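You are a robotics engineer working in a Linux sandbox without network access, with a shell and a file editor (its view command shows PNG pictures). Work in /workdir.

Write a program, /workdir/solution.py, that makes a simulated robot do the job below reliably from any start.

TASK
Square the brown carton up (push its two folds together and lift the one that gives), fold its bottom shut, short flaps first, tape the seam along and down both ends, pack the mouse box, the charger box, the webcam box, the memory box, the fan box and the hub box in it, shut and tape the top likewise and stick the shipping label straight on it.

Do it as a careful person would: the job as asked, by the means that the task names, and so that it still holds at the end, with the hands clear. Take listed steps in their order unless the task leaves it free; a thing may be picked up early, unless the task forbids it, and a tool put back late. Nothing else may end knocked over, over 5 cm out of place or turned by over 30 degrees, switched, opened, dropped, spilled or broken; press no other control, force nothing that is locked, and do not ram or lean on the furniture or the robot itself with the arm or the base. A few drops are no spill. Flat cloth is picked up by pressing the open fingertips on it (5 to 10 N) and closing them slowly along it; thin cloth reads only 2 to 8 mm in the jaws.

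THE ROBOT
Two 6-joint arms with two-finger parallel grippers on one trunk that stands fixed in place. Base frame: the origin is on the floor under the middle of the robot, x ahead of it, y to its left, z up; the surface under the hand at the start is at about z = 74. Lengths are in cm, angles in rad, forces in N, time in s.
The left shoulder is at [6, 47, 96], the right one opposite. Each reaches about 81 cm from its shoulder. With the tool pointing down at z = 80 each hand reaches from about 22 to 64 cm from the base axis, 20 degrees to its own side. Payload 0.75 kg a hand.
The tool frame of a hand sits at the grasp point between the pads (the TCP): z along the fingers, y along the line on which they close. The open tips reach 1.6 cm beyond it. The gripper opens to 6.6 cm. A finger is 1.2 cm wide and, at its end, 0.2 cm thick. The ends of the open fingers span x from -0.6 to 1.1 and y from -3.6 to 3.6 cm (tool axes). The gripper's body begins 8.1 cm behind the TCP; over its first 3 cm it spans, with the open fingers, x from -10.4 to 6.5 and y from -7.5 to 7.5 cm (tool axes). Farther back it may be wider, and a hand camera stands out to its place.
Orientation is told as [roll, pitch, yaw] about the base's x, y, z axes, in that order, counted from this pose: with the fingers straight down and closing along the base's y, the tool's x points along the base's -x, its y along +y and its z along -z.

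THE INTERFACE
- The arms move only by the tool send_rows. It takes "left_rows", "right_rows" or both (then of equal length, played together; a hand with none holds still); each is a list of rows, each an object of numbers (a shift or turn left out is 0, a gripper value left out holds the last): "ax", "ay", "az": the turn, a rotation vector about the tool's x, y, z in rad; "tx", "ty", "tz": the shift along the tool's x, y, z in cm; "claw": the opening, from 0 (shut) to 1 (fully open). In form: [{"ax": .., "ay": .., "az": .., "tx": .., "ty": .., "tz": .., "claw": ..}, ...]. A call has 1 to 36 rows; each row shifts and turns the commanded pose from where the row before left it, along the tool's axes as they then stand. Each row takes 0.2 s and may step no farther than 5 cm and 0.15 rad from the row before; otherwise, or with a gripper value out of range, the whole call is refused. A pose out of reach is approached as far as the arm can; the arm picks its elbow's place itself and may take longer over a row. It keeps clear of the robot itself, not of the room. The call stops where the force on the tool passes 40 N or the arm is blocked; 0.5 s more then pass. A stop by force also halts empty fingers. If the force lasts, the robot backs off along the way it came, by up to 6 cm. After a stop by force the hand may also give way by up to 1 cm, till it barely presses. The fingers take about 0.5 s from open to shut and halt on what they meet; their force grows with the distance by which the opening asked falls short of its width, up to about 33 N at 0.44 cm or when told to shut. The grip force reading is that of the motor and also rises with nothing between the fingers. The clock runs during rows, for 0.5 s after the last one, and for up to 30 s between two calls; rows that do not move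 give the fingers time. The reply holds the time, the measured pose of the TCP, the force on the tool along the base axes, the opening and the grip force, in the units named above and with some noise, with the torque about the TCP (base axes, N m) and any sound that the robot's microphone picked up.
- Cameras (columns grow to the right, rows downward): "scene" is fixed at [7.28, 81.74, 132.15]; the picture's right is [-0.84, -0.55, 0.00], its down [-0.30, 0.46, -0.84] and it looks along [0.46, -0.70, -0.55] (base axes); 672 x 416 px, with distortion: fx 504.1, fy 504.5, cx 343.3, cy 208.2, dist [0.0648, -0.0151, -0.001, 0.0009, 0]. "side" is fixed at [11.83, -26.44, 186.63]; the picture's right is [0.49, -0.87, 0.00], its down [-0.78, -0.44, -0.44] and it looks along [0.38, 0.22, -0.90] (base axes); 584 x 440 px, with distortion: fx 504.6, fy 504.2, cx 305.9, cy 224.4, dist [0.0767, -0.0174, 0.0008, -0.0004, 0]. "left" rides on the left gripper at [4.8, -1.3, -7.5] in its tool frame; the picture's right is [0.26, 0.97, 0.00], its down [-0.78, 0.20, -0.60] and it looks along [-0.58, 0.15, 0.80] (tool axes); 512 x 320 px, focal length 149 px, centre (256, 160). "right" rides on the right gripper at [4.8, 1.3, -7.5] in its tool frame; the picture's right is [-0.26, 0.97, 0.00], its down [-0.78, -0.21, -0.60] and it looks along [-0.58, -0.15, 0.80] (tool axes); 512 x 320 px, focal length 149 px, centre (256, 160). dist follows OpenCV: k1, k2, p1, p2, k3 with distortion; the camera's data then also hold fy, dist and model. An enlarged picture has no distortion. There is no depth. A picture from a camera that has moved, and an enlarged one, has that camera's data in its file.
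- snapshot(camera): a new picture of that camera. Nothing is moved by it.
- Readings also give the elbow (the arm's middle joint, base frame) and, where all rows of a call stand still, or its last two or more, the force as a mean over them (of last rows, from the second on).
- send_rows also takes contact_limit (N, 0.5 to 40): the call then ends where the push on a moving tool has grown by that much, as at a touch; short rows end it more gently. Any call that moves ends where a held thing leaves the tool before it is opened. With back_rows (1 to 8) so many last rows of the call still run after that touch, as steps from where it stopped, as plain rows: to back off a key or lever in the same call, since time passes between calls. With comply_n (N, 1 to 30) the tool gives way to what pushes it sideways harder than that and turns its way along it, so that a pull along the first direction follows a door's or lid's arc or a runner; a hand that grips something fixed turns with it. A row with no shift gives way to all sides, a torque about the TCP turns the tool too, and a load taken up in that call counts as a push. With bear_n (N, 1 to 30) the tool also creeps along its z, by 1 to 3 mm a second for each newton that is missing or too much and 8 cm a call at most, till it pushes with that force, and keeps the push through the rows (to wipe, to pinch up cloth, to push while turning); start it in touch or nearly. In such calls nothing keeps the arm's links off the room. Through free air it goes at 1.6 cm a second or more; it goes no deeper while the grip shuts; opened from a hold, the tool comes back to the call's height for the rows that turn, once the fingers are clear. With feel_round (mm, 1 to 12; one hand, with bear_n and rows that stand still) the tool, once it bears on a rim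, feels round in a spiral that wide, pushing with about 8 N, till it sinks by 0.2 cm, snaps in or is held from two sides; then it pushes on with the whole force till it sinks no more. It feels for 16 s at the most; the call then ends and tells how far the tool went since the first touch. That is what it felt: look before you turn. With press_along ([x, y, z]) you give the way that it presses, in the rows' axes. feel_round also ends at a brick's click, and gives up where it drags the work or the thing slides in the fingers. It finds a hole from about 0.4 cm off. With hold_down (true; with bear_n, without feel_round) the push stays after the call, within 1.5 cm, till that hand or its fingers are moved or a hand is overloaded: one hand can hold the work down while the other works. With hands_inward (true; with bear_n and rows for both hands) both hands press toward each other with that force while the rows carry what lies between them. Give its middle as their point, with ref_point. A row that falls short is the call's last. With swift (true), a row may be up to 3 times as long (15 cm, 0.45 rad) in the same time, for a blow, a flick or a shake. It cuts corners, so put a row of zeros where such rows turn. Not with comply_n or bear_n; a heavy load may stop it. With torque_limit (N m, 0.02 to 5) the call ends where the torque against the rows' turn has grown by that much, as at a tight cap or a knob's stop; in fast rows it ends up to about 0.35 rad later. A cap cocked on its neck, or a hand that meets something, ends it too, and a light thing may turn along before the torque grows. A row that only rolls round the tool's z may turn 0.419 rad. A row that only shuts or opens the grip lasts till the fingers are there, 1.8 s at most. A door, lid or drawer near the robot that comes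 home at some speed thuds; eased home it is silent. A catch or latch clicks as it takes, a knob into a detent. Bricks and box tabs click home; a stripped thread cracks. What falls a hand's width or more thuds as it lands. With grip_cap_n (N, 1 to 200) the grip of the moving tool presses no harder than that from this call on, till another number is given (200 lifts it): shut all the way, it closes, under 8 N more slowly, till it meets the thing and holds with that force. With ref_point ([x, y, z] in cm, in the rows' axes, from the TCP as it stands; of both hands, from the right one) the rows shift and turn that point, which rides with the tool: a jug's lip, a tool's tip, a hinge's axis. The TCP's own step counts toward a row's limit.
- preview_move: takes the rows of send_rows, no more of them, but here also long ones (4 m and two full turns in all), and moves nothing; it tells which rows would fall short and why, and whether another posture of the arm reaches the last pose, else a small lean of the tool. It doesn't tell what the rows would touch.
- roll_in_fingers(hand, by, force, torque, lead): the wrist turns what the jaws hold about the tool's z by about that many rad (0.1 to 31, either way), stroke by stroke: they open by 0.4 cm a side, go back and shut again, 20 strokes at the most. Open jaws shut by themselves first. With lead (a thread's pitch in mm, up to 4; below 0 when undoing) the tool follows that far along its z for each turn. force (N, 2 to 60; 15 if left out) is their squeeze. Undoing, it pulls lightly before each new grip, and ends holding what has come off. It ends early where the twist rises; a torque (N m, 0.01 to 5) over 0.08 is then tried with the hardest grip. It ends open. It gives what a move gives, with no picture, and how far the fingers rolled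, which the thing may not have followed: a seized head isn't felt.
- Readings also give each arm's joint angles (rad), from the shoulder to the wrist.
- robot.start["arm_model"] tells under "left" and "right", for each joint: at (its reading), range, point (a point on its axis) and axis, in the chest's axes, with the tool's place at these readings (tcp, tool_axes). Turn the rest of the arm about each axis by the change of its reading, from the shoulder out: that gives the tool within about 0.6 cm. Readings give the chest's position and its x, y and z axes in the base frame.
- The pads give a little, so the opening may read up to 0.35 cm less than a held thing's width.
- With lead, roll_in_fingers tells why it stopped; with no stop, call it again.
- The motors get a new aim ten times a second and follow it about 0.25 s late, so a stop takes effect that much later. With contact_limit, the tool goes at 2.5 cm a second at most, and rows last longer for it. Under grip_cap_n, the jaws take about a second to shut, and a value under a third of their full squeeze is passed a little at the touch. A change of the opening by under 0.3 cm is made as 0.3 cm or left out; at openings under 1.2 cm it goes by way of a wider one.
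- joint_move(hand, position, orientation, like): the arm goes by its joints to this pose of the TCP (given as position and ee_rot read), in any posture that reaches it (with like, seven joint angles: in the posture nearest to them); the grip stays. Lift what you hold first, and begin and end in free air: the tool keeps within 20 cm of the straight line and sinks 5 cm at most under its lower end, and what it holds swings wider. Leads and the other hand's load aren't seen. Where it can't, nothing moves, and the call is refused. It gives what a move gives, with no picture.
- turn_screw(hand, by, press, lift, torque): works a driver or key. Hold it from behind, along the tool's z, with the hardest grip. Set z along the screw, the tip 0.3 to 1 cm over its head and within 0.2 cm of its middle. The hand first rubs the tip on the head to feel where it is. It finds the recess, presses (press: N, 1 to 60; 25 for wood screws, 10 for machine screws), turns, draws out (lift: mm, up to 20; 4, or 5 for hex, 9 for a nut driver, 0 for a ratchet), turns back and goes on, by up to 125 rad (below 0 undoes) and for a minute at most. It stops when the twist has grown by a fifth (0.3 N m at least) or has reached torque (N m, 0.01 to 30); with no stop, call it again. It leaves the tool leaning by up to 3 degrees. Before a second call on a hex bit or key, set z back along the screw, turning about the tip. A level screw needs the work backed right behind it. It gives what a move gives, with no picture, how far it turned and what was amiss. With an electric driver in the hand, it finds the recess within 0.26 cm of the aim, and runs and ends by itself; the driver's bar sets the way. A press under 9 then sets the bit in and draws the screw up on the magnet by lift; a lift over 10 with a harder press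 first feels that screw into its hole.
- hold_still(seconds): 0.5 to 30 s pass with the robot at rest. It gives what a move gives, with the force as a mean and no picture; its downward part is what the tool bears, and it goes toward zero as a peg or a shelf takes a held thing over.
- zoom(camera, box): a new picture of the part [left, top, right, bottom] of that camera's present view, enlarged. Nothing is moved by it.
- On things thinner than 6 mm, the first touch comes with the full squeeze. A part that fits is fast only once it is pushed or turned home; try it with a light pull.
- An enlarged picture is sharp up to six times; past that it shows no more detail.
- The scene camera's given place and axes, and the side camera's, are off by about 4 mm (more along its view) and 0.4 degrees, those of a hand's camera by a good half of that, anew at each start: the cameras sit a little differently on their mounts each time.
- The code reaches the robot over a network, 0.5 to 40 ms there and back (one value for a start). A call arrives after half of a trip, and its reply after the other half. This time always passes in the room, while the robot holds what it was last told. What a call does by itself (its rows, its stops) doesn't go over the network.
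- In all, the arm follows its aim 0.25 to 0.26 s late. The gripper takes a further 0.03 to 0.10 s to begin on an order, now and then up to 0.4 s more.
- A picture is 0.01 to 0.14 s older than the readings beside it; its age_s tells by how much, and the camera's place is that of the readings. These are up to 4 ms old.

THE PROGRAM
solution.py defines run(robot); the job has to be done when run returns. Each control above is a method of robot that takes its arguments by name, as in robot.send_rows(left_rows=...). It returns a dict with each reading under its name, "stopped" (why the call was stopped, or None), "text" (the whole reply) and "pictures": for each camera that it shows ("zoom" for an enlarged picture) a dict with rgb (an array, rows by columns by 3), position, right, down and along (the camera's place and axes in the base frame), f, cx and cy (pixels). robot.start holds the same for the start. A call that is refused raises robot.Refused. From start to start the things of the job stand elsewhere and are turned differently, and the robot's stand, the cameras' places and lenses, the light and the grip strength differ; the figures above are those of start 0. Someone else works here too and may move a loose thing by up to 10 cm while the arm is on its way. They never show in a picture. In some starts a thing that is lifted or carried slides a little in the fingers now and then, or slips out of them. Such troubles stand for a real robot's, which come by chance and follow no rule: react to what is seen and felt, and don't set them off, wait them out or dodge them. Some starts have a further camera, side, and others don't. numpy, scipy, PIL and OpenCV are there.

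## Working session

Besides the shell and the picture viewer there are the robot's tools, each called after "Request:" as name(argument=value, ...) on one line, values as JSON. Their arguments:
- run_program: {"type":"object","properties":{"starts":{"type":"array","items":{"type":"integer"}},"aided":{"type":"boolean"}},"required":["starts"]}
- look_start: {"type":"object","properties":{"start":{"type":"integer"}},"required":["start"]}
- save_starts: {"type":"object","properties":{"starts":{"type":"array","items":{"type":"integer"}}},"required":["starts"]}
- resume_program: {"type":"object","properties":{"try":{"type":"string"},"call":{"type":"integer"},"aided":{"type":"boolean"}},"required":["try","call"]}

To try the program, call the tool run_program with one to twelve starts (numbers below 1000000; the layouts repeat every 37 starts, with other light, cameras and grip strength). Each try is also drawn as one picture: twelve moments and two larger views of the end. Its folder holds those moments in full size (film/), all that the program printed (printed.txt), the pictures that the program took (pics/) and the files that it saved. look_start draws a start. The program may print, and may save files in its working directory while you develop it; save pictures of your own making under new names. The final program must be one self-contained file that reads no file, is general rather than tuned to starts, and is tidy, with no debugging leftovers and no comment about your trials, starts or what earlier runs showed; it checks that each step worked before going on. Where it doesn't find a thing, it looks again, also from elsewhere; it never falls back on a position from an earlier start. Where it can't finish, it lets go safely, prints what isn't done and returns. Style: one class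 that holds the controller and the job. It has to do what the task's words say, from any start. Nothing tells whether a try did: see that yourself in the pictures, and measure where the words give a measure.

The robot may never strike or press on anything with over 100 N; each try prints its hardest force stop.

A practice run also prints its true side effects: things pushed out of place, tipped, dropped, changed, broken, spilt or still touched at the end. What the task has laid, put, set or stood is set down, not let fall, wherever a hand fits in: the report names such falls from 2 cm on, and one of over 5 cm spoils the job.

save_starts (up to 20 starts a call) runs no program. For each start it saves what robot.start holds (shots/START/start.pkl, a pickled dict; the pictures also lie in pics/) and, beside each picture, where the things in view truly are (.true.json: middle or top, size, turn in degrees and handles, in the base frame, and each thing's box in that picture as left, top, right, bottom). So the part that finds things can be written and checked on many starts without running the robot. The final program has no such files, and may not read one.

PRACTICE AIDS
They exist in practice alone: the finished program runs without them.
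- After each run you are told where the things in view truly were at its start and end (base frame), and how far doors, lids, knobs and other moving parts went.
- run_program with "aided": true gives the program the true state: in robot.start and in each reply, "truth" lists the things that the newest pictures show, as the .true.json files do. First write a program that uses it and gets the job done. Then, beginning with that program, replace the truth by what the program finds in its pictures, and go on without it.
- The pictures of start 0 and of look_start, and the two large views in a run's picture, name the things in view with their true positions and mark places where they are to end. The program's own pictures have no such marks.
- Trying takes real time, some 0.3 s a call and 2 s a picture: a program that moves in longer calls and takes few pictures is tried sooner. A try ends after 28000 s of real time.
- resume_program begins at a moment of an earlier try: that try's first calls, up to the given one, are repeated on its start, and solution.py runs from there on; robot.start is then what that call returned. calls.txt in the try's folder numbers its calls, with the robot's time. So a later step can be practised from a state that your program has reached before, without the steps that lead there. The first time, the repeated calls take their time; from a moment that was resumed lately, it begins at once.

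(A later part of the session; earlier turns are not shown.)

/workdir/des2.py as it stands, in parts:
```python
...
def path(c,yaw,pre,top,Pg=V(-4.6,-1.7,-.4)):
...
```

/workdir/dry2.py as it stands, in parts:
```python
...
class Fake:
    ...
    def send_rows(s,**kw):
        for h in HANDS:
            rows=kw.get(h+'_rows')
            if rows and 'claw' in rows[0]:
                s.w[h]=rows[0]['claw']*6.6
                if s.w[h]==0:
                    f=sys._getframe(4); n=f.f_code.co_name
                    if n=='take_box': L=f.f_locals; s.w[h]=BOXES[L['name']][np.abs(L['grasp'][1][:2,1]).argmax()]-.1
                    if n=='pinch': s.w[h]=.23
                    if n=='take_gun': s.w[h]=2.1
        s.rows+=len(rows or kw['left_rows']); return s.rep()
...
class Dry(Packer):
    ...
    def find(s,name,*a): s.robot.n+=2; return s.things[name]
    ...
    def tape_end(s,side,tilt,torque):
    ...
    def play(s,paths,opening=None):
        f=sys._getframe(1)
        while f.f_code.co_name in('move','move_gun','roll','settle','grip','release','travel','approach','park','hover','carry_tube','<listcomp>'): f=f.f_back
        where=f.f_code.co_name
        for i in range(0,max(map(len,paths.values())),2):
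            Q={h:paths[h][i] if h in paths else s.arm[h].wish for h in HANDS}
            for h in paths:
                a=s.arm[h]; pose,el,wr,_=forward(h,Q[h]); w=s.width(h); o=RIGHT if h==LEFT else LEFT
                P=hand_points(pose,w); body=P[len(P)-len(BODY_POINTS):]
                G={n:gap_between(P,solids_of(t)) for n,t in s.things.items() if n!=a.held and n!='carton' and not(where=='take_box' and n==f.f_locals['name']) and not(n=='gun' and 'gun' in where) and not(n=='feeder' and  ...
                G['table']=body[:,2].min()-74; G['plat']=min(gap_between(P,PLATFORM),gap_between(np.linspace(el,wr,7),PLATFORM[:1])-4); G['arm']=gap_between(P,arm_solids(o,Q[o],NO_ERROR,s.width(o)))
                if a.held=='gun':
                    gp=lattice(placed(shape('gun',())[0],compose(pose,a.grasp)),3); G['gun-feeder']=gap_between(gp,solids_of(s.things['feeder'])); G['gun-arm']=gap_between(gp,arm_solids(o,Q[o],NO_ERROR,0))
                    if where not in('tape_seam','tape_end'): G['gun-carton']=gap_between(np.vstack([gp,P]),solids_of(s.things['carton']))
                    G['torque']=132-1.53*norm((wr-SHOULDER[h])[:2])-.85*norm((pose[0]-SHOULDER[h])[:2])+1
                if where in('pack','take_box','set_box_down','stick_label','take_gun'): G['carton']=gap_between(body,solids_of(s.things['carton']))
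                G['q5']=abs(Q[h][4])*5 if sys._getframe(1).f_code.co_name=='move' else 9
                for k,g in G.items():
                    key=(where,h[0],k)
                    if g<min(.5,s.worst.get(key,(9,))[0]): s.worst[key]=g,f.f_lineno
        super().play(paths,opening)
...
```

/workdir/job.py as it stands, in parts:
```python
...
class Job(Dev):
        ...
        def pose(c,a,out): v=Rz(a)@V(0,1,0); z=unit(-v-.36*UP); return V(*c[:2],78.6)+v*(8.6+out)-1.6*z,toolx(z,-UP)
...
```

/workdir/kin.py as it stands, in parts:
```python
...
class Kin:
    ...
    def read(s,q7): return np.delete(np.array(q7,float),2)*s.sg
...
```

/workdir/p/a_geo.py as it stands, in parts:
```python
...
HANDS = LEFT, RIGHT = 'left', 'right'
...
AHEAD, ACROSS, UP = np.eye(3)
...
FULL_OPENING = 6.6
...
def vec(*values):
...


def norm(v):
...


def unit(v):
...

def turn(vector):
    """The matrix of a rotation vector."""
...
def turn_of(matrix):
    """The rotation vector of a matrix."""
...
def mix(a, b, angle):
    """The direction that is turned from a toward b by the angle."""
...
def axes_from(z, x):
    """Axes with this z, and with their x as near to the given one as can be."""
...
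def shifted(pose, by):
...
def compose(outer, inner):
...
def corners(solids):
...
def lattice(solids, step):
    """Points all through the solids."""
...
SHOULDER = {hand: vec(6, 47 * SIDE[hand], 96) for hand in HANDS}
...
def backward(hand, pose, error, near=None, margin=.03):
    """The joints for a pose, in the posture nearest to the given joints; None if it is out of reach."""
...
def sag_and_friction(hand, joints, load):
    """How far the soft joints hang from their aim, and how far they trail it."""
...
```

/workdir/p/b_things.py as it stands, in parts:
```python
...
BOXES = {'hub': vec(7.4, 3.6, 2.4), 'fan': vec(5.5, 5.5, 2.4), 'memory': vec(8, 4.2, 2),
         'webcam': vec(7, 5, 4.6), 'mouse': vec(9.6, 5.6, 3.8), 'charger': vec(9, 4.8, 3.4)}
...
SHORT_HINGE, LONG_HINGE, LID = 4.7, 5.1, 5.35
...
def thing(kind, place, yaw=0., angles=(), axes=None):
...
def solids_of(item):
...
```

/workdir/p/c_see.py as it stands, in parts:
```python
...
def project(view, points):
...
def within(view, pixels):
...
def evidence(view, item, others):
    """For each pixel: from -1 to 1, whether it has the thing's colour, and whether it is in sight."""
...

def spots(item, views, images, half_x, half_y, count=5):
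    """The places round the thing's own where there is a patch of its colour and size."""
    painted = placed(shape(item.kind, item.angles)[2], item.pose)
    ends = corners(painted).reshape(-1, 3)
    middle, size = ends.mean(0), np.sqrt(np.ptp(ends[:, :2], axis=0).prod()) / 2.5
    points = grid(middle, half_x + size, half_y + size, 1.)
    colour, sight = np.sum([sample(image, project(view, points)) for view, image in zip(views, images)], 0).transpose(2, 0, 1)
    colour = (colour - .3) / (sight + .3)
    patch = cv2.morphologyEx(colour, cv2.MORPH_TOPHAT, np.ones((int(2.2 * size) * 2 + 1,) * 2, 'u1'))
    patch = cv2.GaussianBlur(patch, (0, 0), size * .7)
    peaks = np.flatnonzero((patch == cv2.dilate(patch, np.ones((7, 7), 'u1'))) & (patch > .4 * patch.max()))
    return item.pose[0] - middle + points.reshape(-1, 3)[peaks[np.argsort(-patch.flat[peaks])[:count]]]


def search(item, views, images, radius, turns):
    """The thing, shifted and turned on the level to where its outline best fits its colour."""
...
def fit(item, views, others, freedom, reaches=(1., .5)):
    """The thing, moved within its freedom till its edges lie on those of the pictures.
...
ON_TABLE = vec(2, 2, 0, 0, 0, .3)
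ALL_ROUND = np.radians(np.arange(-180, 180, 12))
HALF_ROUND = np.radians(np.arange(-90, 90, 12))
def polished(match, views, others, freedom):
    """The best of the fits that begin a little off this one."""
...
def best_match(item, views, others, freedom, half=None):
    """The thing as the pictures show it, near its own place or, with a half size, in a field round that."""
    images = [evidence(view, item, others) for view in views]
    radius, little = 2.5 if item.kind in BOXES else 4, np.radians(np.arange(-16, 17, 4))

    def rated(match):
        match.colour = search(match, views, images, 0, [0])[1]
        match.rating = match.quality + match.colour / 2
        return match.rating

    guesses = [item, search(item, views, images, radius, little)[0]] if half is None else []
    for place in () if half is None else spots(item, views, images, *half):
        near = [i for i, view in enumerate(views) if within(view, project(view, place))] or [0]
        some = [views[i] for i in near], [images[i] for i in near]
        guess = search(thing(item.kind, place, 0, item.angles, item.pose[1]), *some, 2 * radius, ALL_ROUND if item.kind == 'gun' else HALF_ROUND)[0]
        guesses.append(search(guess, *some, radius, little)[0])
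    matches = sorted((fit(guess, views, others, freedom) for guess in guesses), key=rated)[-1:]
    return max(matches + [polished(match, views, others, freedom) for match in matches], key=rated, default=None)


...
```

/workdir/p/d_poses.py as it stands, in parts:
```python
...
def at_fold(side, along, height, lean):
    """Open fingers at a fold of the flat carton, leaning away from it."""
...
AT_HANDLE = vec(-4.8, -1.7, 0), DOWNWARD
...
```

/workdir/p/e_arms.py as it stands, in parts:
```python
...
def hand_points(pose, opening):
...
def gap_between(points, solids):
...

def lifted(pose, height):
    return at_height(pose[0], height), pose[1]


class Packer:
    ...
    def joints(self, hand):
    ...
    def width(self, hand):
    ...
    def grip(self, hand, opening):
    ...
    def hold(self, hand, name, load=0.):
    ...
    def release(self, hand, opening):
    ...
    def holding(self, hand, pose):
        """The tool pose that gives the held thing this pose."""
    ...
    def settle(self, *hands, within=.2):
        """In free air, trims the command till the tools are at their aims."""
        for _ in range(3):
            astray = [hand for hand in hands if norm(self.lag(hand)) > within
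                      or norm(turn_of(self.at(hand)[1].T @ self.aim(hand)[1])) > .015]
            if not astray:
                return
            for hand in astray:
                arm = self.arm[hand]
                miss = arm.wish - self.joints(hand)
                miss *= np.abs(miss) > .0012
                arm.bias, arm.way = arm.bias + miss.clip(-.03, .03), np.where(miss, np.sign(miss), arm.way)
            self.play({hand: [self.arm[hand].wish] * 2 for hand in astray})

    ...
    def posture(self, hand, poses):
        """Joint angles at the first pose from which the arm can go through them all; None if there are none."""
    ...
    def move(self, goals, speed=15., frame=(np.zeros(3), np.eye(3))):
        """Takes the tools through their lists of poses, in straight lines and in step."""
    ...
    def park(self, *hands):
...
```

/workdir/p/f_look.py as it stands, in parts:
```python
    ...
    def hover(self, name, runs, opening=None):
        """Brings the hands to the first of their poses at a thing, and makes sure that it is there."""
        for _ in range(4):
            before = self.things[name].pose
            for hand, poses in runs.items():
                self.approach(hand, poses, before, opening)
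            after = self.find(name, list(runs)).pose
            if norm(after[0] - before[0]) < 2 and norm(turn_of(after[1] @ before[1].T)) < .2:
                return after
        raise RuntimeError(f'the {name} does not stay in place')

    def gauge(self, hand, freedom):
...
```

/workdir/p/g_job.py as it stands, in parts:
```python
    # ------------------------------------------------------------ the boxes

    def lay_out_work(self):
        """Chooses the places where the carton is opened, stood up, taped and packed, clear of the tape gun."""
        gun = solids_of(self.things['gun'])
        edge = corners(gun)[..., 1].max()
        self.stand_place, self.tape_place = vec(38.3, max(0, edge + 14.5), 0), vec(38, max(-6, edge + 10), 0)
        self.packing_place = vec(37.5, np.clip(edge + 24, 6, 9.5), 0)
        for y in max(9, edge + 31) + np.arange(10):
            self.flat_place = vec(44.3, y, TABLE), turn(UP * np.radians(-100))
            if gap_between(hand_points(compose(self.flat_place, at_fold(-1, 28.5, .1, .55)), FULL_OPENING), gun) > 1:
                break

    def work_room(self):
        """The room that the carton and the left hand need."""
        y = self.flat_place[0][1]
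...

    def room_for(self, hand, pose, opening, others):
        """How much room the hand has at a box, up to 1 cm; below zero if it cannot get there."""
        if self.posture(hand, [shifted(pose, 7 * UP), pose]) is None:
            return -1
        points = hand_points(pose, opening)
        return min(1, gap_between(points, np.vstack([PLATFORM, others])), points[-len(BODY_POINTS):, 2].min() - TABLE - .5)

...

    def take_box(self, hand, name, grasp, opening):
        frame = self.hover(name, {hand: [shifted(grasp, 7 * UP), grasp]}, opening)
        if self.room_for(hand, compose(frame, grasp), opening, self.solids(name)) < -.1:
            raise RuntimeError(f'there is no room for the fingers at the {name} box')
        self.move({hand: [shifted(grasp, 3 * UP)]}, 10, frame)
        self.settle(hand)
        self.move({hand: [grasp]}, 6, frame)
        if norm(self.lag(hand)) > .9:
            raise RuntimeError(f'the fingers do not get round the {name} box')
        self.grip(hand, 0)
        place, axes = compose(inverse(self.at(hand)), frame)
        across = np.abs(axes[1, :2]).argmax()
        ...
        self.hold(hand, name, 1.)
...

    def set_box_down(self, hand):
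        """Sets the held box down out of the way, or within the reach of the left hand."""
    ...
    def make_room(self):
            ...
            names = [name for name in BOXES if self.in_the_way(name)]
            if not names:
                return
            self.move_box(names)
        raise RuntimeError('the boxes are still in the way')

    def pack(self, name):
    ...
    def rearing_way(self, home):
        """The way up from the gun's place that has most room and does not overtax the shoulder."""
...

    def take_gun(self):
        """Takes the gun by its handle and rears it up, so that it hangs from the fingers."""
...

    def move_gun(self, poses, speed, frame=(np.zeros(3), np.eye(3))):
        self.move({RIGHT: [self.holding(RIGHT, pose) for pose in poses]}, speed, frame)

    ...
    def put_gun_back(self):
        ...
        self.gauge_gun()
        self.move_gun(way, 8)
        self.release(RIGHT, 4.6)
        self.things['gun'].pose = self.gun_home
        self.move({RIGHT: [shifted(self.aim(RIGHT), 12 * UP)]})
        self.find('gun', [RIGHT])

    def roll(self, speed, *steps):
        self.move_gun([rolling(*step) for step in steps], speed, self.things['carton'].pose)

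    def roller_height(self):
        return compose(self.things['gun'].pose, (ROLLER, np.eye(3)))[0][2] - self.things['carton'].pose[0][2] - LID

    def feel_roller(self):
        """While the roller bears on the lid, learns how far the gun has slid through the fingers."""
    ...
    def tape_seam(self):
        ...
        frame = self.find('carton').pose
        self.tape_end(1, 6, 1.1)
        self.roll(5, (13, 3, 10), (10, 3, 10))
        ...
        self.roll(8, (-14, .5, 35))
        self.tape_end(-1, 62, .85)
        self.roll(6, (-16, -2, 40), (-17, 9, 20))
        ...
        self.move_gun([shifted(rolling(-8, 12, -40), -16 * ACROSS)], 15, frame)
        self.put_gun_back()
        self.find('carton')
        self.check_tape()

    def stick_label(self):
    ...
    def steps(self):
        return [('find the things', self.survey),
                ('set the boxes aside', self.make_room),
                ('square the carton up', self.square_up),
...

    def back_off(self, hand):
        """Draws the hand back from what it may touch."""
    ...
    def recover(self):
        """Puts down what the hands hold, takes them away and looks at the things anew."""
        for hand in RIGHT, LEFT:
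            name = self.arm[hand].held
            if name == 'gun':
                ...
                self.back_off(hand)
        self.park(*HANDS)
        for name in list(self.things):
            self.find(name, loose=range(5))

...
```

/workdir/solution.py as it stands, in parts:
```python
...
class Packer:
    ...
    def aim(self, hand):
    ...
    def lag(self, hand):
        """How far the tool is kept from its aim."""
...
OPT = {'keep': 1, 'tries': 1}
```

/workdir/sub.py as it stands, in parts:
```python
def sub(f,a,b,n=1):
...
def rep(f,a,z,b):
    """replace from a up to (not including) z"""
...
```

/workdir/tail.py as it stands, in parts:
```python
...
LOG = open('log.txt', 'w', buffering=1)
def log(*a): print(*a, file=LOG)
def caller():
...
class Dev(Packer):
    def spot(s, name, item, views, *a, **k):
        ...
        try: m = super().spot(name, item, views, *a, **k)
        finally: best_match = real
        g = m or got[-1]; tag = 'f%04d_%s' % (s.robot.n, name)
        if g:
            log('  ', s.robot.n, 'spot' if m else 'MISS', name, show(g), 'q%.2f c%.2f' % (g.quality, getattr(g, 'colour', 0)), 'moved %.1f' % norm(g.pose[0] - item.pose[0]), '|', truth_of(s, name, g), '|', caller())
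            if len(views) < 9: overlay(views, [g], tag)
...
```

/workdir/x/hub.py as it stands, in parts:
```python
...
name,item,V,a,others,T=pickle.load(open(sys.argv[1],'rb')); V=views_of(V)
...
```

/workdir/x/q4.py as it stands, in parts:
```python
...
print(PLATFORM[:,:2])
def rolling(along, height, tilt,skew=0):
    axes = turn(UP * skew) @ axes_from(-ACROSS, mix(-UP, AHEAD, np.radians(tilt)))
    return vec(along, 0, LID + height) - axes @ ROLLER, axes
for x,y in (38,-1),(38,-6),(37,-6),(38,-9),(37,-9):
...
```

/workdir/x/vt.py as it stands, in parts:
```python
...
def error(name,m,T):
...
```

View /workdir/v/m.png

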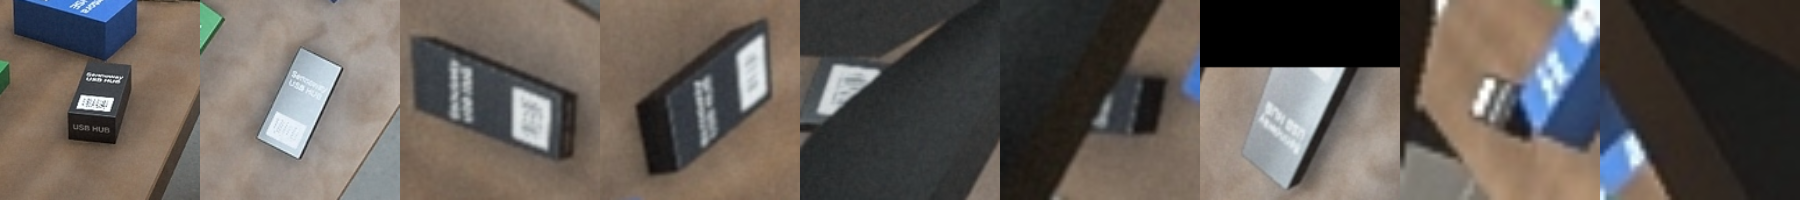

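```bash
cd /workdir && cat > /tmp/e.py <<'EOF'
import sys; sys.path.insert(0,'/workdir')
from sub import *
sub('c','def spots(item, views, images, half_x, half_y, count=5):','def spots(item, views, images, half_x, half_y):')
sub('c','(patch > .4 * patch.max())','(patch > .2 * patch.max())')
sub('c','np.argsort(-patch.flat[peaks])[:count]','np.argsort(-patch.flat[peaks])[:16]')
rep('c',"    guesses = [item, search(item","\n\n# ------",'''    def guesses():
        if half is None:
            yield from (item, search(item, views, images, radius, little)[0])
        for place in () if half is None else spots(item, views, images, *half):
            near = [i for i, view in enumerate(views) if within(view, project(view, place))] or [0]
            some = [views[i] for i in near], [images[i] for i in near]
            guess = thing(item.kind, place, 0, item.angles, item.pose[1])
            guess = search(guess, *some, 2 * radius, ALL_ROUND if item.kind == 'gun' else HALF_ROUND)[0]
            yield search(guess, *some, radius, little)[0]

    matches = []
    for count, guess in enumerate(guesses(), 1):
        matches = sorted(matches + [fit(guess, views, others, freedom)], key=rated)[-1:]
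        if count >= 3 and matches[0].rating > 1.1:
            break
    return max(matches + [polished(match, views, others, freedom) for match in matches], key=rated, default=None)
''')
EOF
python3 /tmp/e.py; ./px vt '085_start3' 'hub'; cat >> x/hub.py <<'EOF'
half=a[0]
images=[evidence(v,item,others) for v in V]
print(spots(item,V,images,*half)[:,:2].round().tolist())
m=best_match(item,V,others,ON_TABLE,half); print(m.pose[0],m.quality,m.colour)
EOF
./px hub runs/085_start3/f0052_hub.pkl | tail -2;  ./px hub runs/085_start3/f0124_hub.pkl | tail -2
```

```text
2 good 2.0 2s
[[26.0, -6.0], [26.0, 62.0], [26.0, 4.0], [26.0, -18.0], [26.0, 40.0], [36.0, 34.0], [35.0, 38.0], [69.0, -26.0], [52.0, -26.0], [58.0, 20.0], [46.0, 40.0], [59.0, 32.0]]
[35.69 35.47 75.2 ] 0.9338934619888917 0.47712803466711234
[[26.0, 4.0], [26.0, 64.0], [26.0, -17.0], [26.0, -7.0], [26.0, 38.0], [27.0, 29.0], [36.0, 34.0], [35.0, 38.0], [69.0, -26.0], [52.0, -26.0], [58.0, 20.0], [46.0, 39.0], [59.0, 34.0]]
[35.71 35.58 75.2 ] 0.9521652768371514 0.45685109975310284
```

```bash
cd /workdir && cat > /tmp/e.py <<'EOF'
import sys; sys.path.insert(0,'/workdir')
from sub import *
# settle: cross only part of the dead band
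sub('e','''                arm.bias, arm.way = arm.bias + miss.clip(-.03, .03), np.where(miss, np.sign(miss), arm.way)
''','''                way = np.where(miss, np.sign(miss), arm.way)
                caution = .3 * (way - arm.way) * sag_and_friction(hand, arm.wish, arm.load)[1]
                arm.bias, arm.way = arm.bias + miss.clip(-.03, .03) - caution, way
''')
# reach with something to spare
rep('g','    def room_for(self','        points = hand_points(pose, opening)','''    def room_for(self, hand, pose, opening, others, spare=.8):
        """How much room the hand has at a box, up to 1 cm; below zero if it cannot get there with reach to spare."""
        farther = shifted(pose, spare * unit(pose[0] - SHOULDER[hand]))
        if self.posture(hand, [shifted(farther, 7 * UP), farther, pose]) is None:
            return -1
''')
rep('g','    def take_box(self',"        self.move({hand: [grasp]}, 6, frame)",'''    def take_box(self, hand, name, grasp, opening):
        frame = self.close_in(hand, name, grasp, opening, 3)
        if self.room_for(hand, compose(frame, grasp), opening, self.solids(name), 0) < -.1:
            raise RuntimeError(f'there is no room for the fingers at the {name} box')
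''')
sub('g','if norm(self.lag(hand)) > .9:','if norm(self.lag(hand)) > 1.2:')
sub('f','''            if norm(after[0] - before[0]) < 2 and norm(turn_of(after[1] @ before[1].T)) < .2:
                return after
        raise RuntimeError(f'the {name} does not stay in place')
''','''            if apart(before, after) < 2:
                return after
        raise RuntimeError(f'the {name} does not stay in place')

    def close_in(self, hand, name, grasp, opening, height):
        """Brings the open fingers close above their place on a thing, and makes sure that it is still there."""
        for _ in range(3):
            frame = self.hover(name, {hand: [shifted(grasp, (height + 4) * UP), grasp]}, opening)
            self.move({hand: [shifted(grasp, height * UP)]}, 10, frame)
            self.settle(hand)
            if apart(frame, self.find(name, [hand]).pose) < .6:
                return frame
        raise RuntimeError(f'the {name} does not stay in place')
''')
sub('e','''def lifted(pose, height):''','''def apart(first, second):
    """How far two poses differ; a tenth of a radian counts as a centimetre."""
    return max(norm(first[0] - second[0]), 10 * norm(turn_of(first[1] @ second[1].T)))


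def lifted(pose, height):''')
# places
rep('g','    def lay_out_work(self):','        for y in max(9, edge + 31)','''    def lay_out_work(self):
        """Chooses the places where the carton is opened, stood up, taped and packed, clear of the tape gun.

        If the gun lies so far to the left that the arm could not hold it out over the carton, it is to move over a little.
        """
        gun, feeder = self.things['gun'], solids_of(self.things['feeder'])
        solids = solids_of(gun)
        edge = corners(solids)[..., 1].max()
        shift = np.clip(edge + 16, 0, min(3.8, gap_between(lattice(solids, 1), feeder) - 1)) if edge > -14.5 else 0
        self.gun_home, edge = shifted(gun.pose, -shift * ACROSS), edge - shift
        self.stand_place, self.tape_place = vec(38.3, max(0, edge + 16), 0), vec(37.6, max(-6, edge + 10), 0)
        self.packing_place = vec(37.5, np.clip(edge + 24, 6, 9.5), 0)
''')
sub('g','FULL_OPENING), gun) > 1:','FULL_OPENING), solids - shift * PLACE_ONLY) > 1:' )
sub('g',"            if gap_between(hand_points(compose(self.flat_place, at_fold(-1, 28.5, .1, .55)), FULL_OPENING), solids - shift * PLACE_ONLY) > 1:",
"            hand = hand_points(compose(self.flat_place, at_fold(-1, 28.5, .1, .55)), FULL_OPENING)\n            if gap_between(hand + shift * ACROSS, solids) > 1:")
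rep('g','    def take_gun(self):','    def move_gun(self','''    def grip_gun(self, load):
        left_at = self.things['gun'].pose
        frame = self.close_in(RIGHT, 'gun', AT_HANDLE, 4.6, 5)
        if norm(frame[0] - left_at[0]) > 2.5:
            self.gun_home = frame
        self.move({RIGHT: [AT_HANDLE]}, 6, frame)
        self.settle(RIGHT, within=.3)
        self.grip(RIGHT, 0)
        self.handle_width = self.width(RIGHT)
        if abs(self.handle_width - 2.1) > .3:
            raise RuntimeError('the tape gun is not in the fingers')
        self.hold(RIGHT, 'gun', load)

    def let_go_of_gun(self):
        self.release(RIGHT, 4.6)
        self.things['gun'].pose = self.gun_home
        self.move({RIGHT: [shifted(self.aim(RIGHT), 12 * UP)]})
        self.find('gun', [RIGHT])

    def slide_gun_home(self):
        for _ in range(3):
            if apart(self.things['gun'].pose, self.gun_home) < 1:
                return
            self.grip_gun(0)
            self.move_gun([self.gun_home], 4)
            self.let_go_of_gun()
        if apart(self.things['gun'].pose, self.gun_home) > 2:
            raise RuntimeError('the tape gun does not come to its place')

    def take_gun(self):
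        """Takes the gun by its handle and rears it up, so that it hangs from the fingers."""
        self.grip_gun(4.4)
        self.move_gun(self.rearing_way(self.things['gun'].pose)[1:], 8)

''')
rep('g','''        self.move_gun(way, 8)
        self.release(RIGHT, 4.6)''','    def roller_height','''        self.move_gun(way, 8)
        self.let_go_of_gun()

    def roll(self, speed, *steps):
        """Moves the hanging gun along the seam, as little askew as the wrist allows."""
        frame = self.things['carton'].pose
        for skew in np.arange(.05, .2, .02):
            poses = [compose(frame, rolling(*step, skew)) for step in steps]
            if backward(RIGHT, self.holding(RIGHT, poses[-1]), self.error[RIGHT], margin=.13) is not None:
                break
        self.move_gun(poses, speed)

''')
rep('d','def rolling(along','    return vec(along, 0, LID + height)','''def rolling(along, height, tilt, skew=0.):
    """The tape gun, hanging with its roller over the seam; the skew sets in as it tilts back."""
    axes = turn(UP * skew * max(0, tilt - 35) / 25) @ axes_from(-ACROSS, mix(-UP, AHEAD, np.radians(tilt)))
''')
sub('g','self.tape_end(1, 6, 1.1)','self.tape_end(1, 8, 1.1)')
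sub('g','self.tape_end(-1, 62, .85)','self.tape_end(-1, 60, .87)')
sub('g','''        raise RuntimeError('the boxes are still in the way')
''','''        raise RuntimeError('the boxes are still in the way')
''')
sub('g','''            if not names:
                return
''','''            if not names:
                return self.slide_gun_home()
''')
sub('g',"('set the boxes aside', self.make_room)","('make room', self.make_room)")
sub('g','''        self.put_gun_back()
        self.find('carton')
''','''        self.put_gun_back()
        self.slide_gun_home()
        self.find('carton')
''')
rep('g',"        for hand in RIGHT, LEFT:\n            name = self.arm[hand].held","        self.park(*HANDS)\n        for name in list",'''        for hand in LEFT, RIGHT:
            name = self.arm[hand].held
            if name == 'gun' and self.width(hand) > 1.5:
                self.back_off(hand)
                self.put_gun_back()
            elif name in BOXES and self.width(hand) > 1.5:
                self.set_box_down(hand)
            else:
                self.release(hand, min(FULL_OPENING, self.width(hand) + 2))
                self.back_off(hand)
                self.back_off(hand)
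''')
s=open('/workdir/tail.py').read()
s=s.replace('''        finally:
            if OPT.get('v', 1)''','''        finally:
            for h in paths: a = s.arm[h]; JL.write(' '.join([str(s.robot.n), h, sys._getframe(1).f_code.co_name, str(a.load)] + ['%.5f' % x for x in np.r_[a.wish, s.joints(h), a.way, a.bias]]) + '\\n')
            if OPT.get('v', 1)''').replace("def log(*a)","JL = open('joints.txt', 'w', buffering=1)\ndef log(*a)")
open('/workdir/tail.py','w').write(s)
s=open('/workdir/dry2.py').read()
s=s.replace("if n=='take_gun'","if n=='grip_gun'").replace("where in('pack','take_box','set_box_down','stick_label','take_gun')","where in('pack','take_box','set_box_down','stick_label','take_gun','grip_gun')").replace("'park','hover',","'park','hover','close_in',")
open('/workdir/dry2.py','w').write(s)
EOF
python3 /tmp/e.py && ./dryall
```

```text
9 ok y0 19  take_gun/r/gun-feeder:0.2@1675 put_gun_back/r/gun-feeder:0.2@1692
15 ok y0 10  set_box_down/l/fan:0.5@1310
19 ok y0 21  set_box_down/l/q5:0.3@1308 break_open/l/webcam:-0.0@1428
27 ok y0 15  break_open/l/mouse:0.4@1428
28 ok y0 17  break_open/r/gun:0.4@1421 bend_past_square/l/plat:0.5@1447
29 ok y0 15  stick_label/r/carton:-0.0@1818
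30 ok y0 21  take_gun/r/gun-carton:-0.1@1675 take_gun/r/carton:0.2@1675 put_gun_back/r/gun-carton:-0.1@1692 clamp_and_turn/r/feeder:0.2@1561
36 ok y0 9  stick_label/r/gun:-0.2@1811
```

```bash
cd /workdir && ./build keep=1 tries=2
```

```text
(no output)
```

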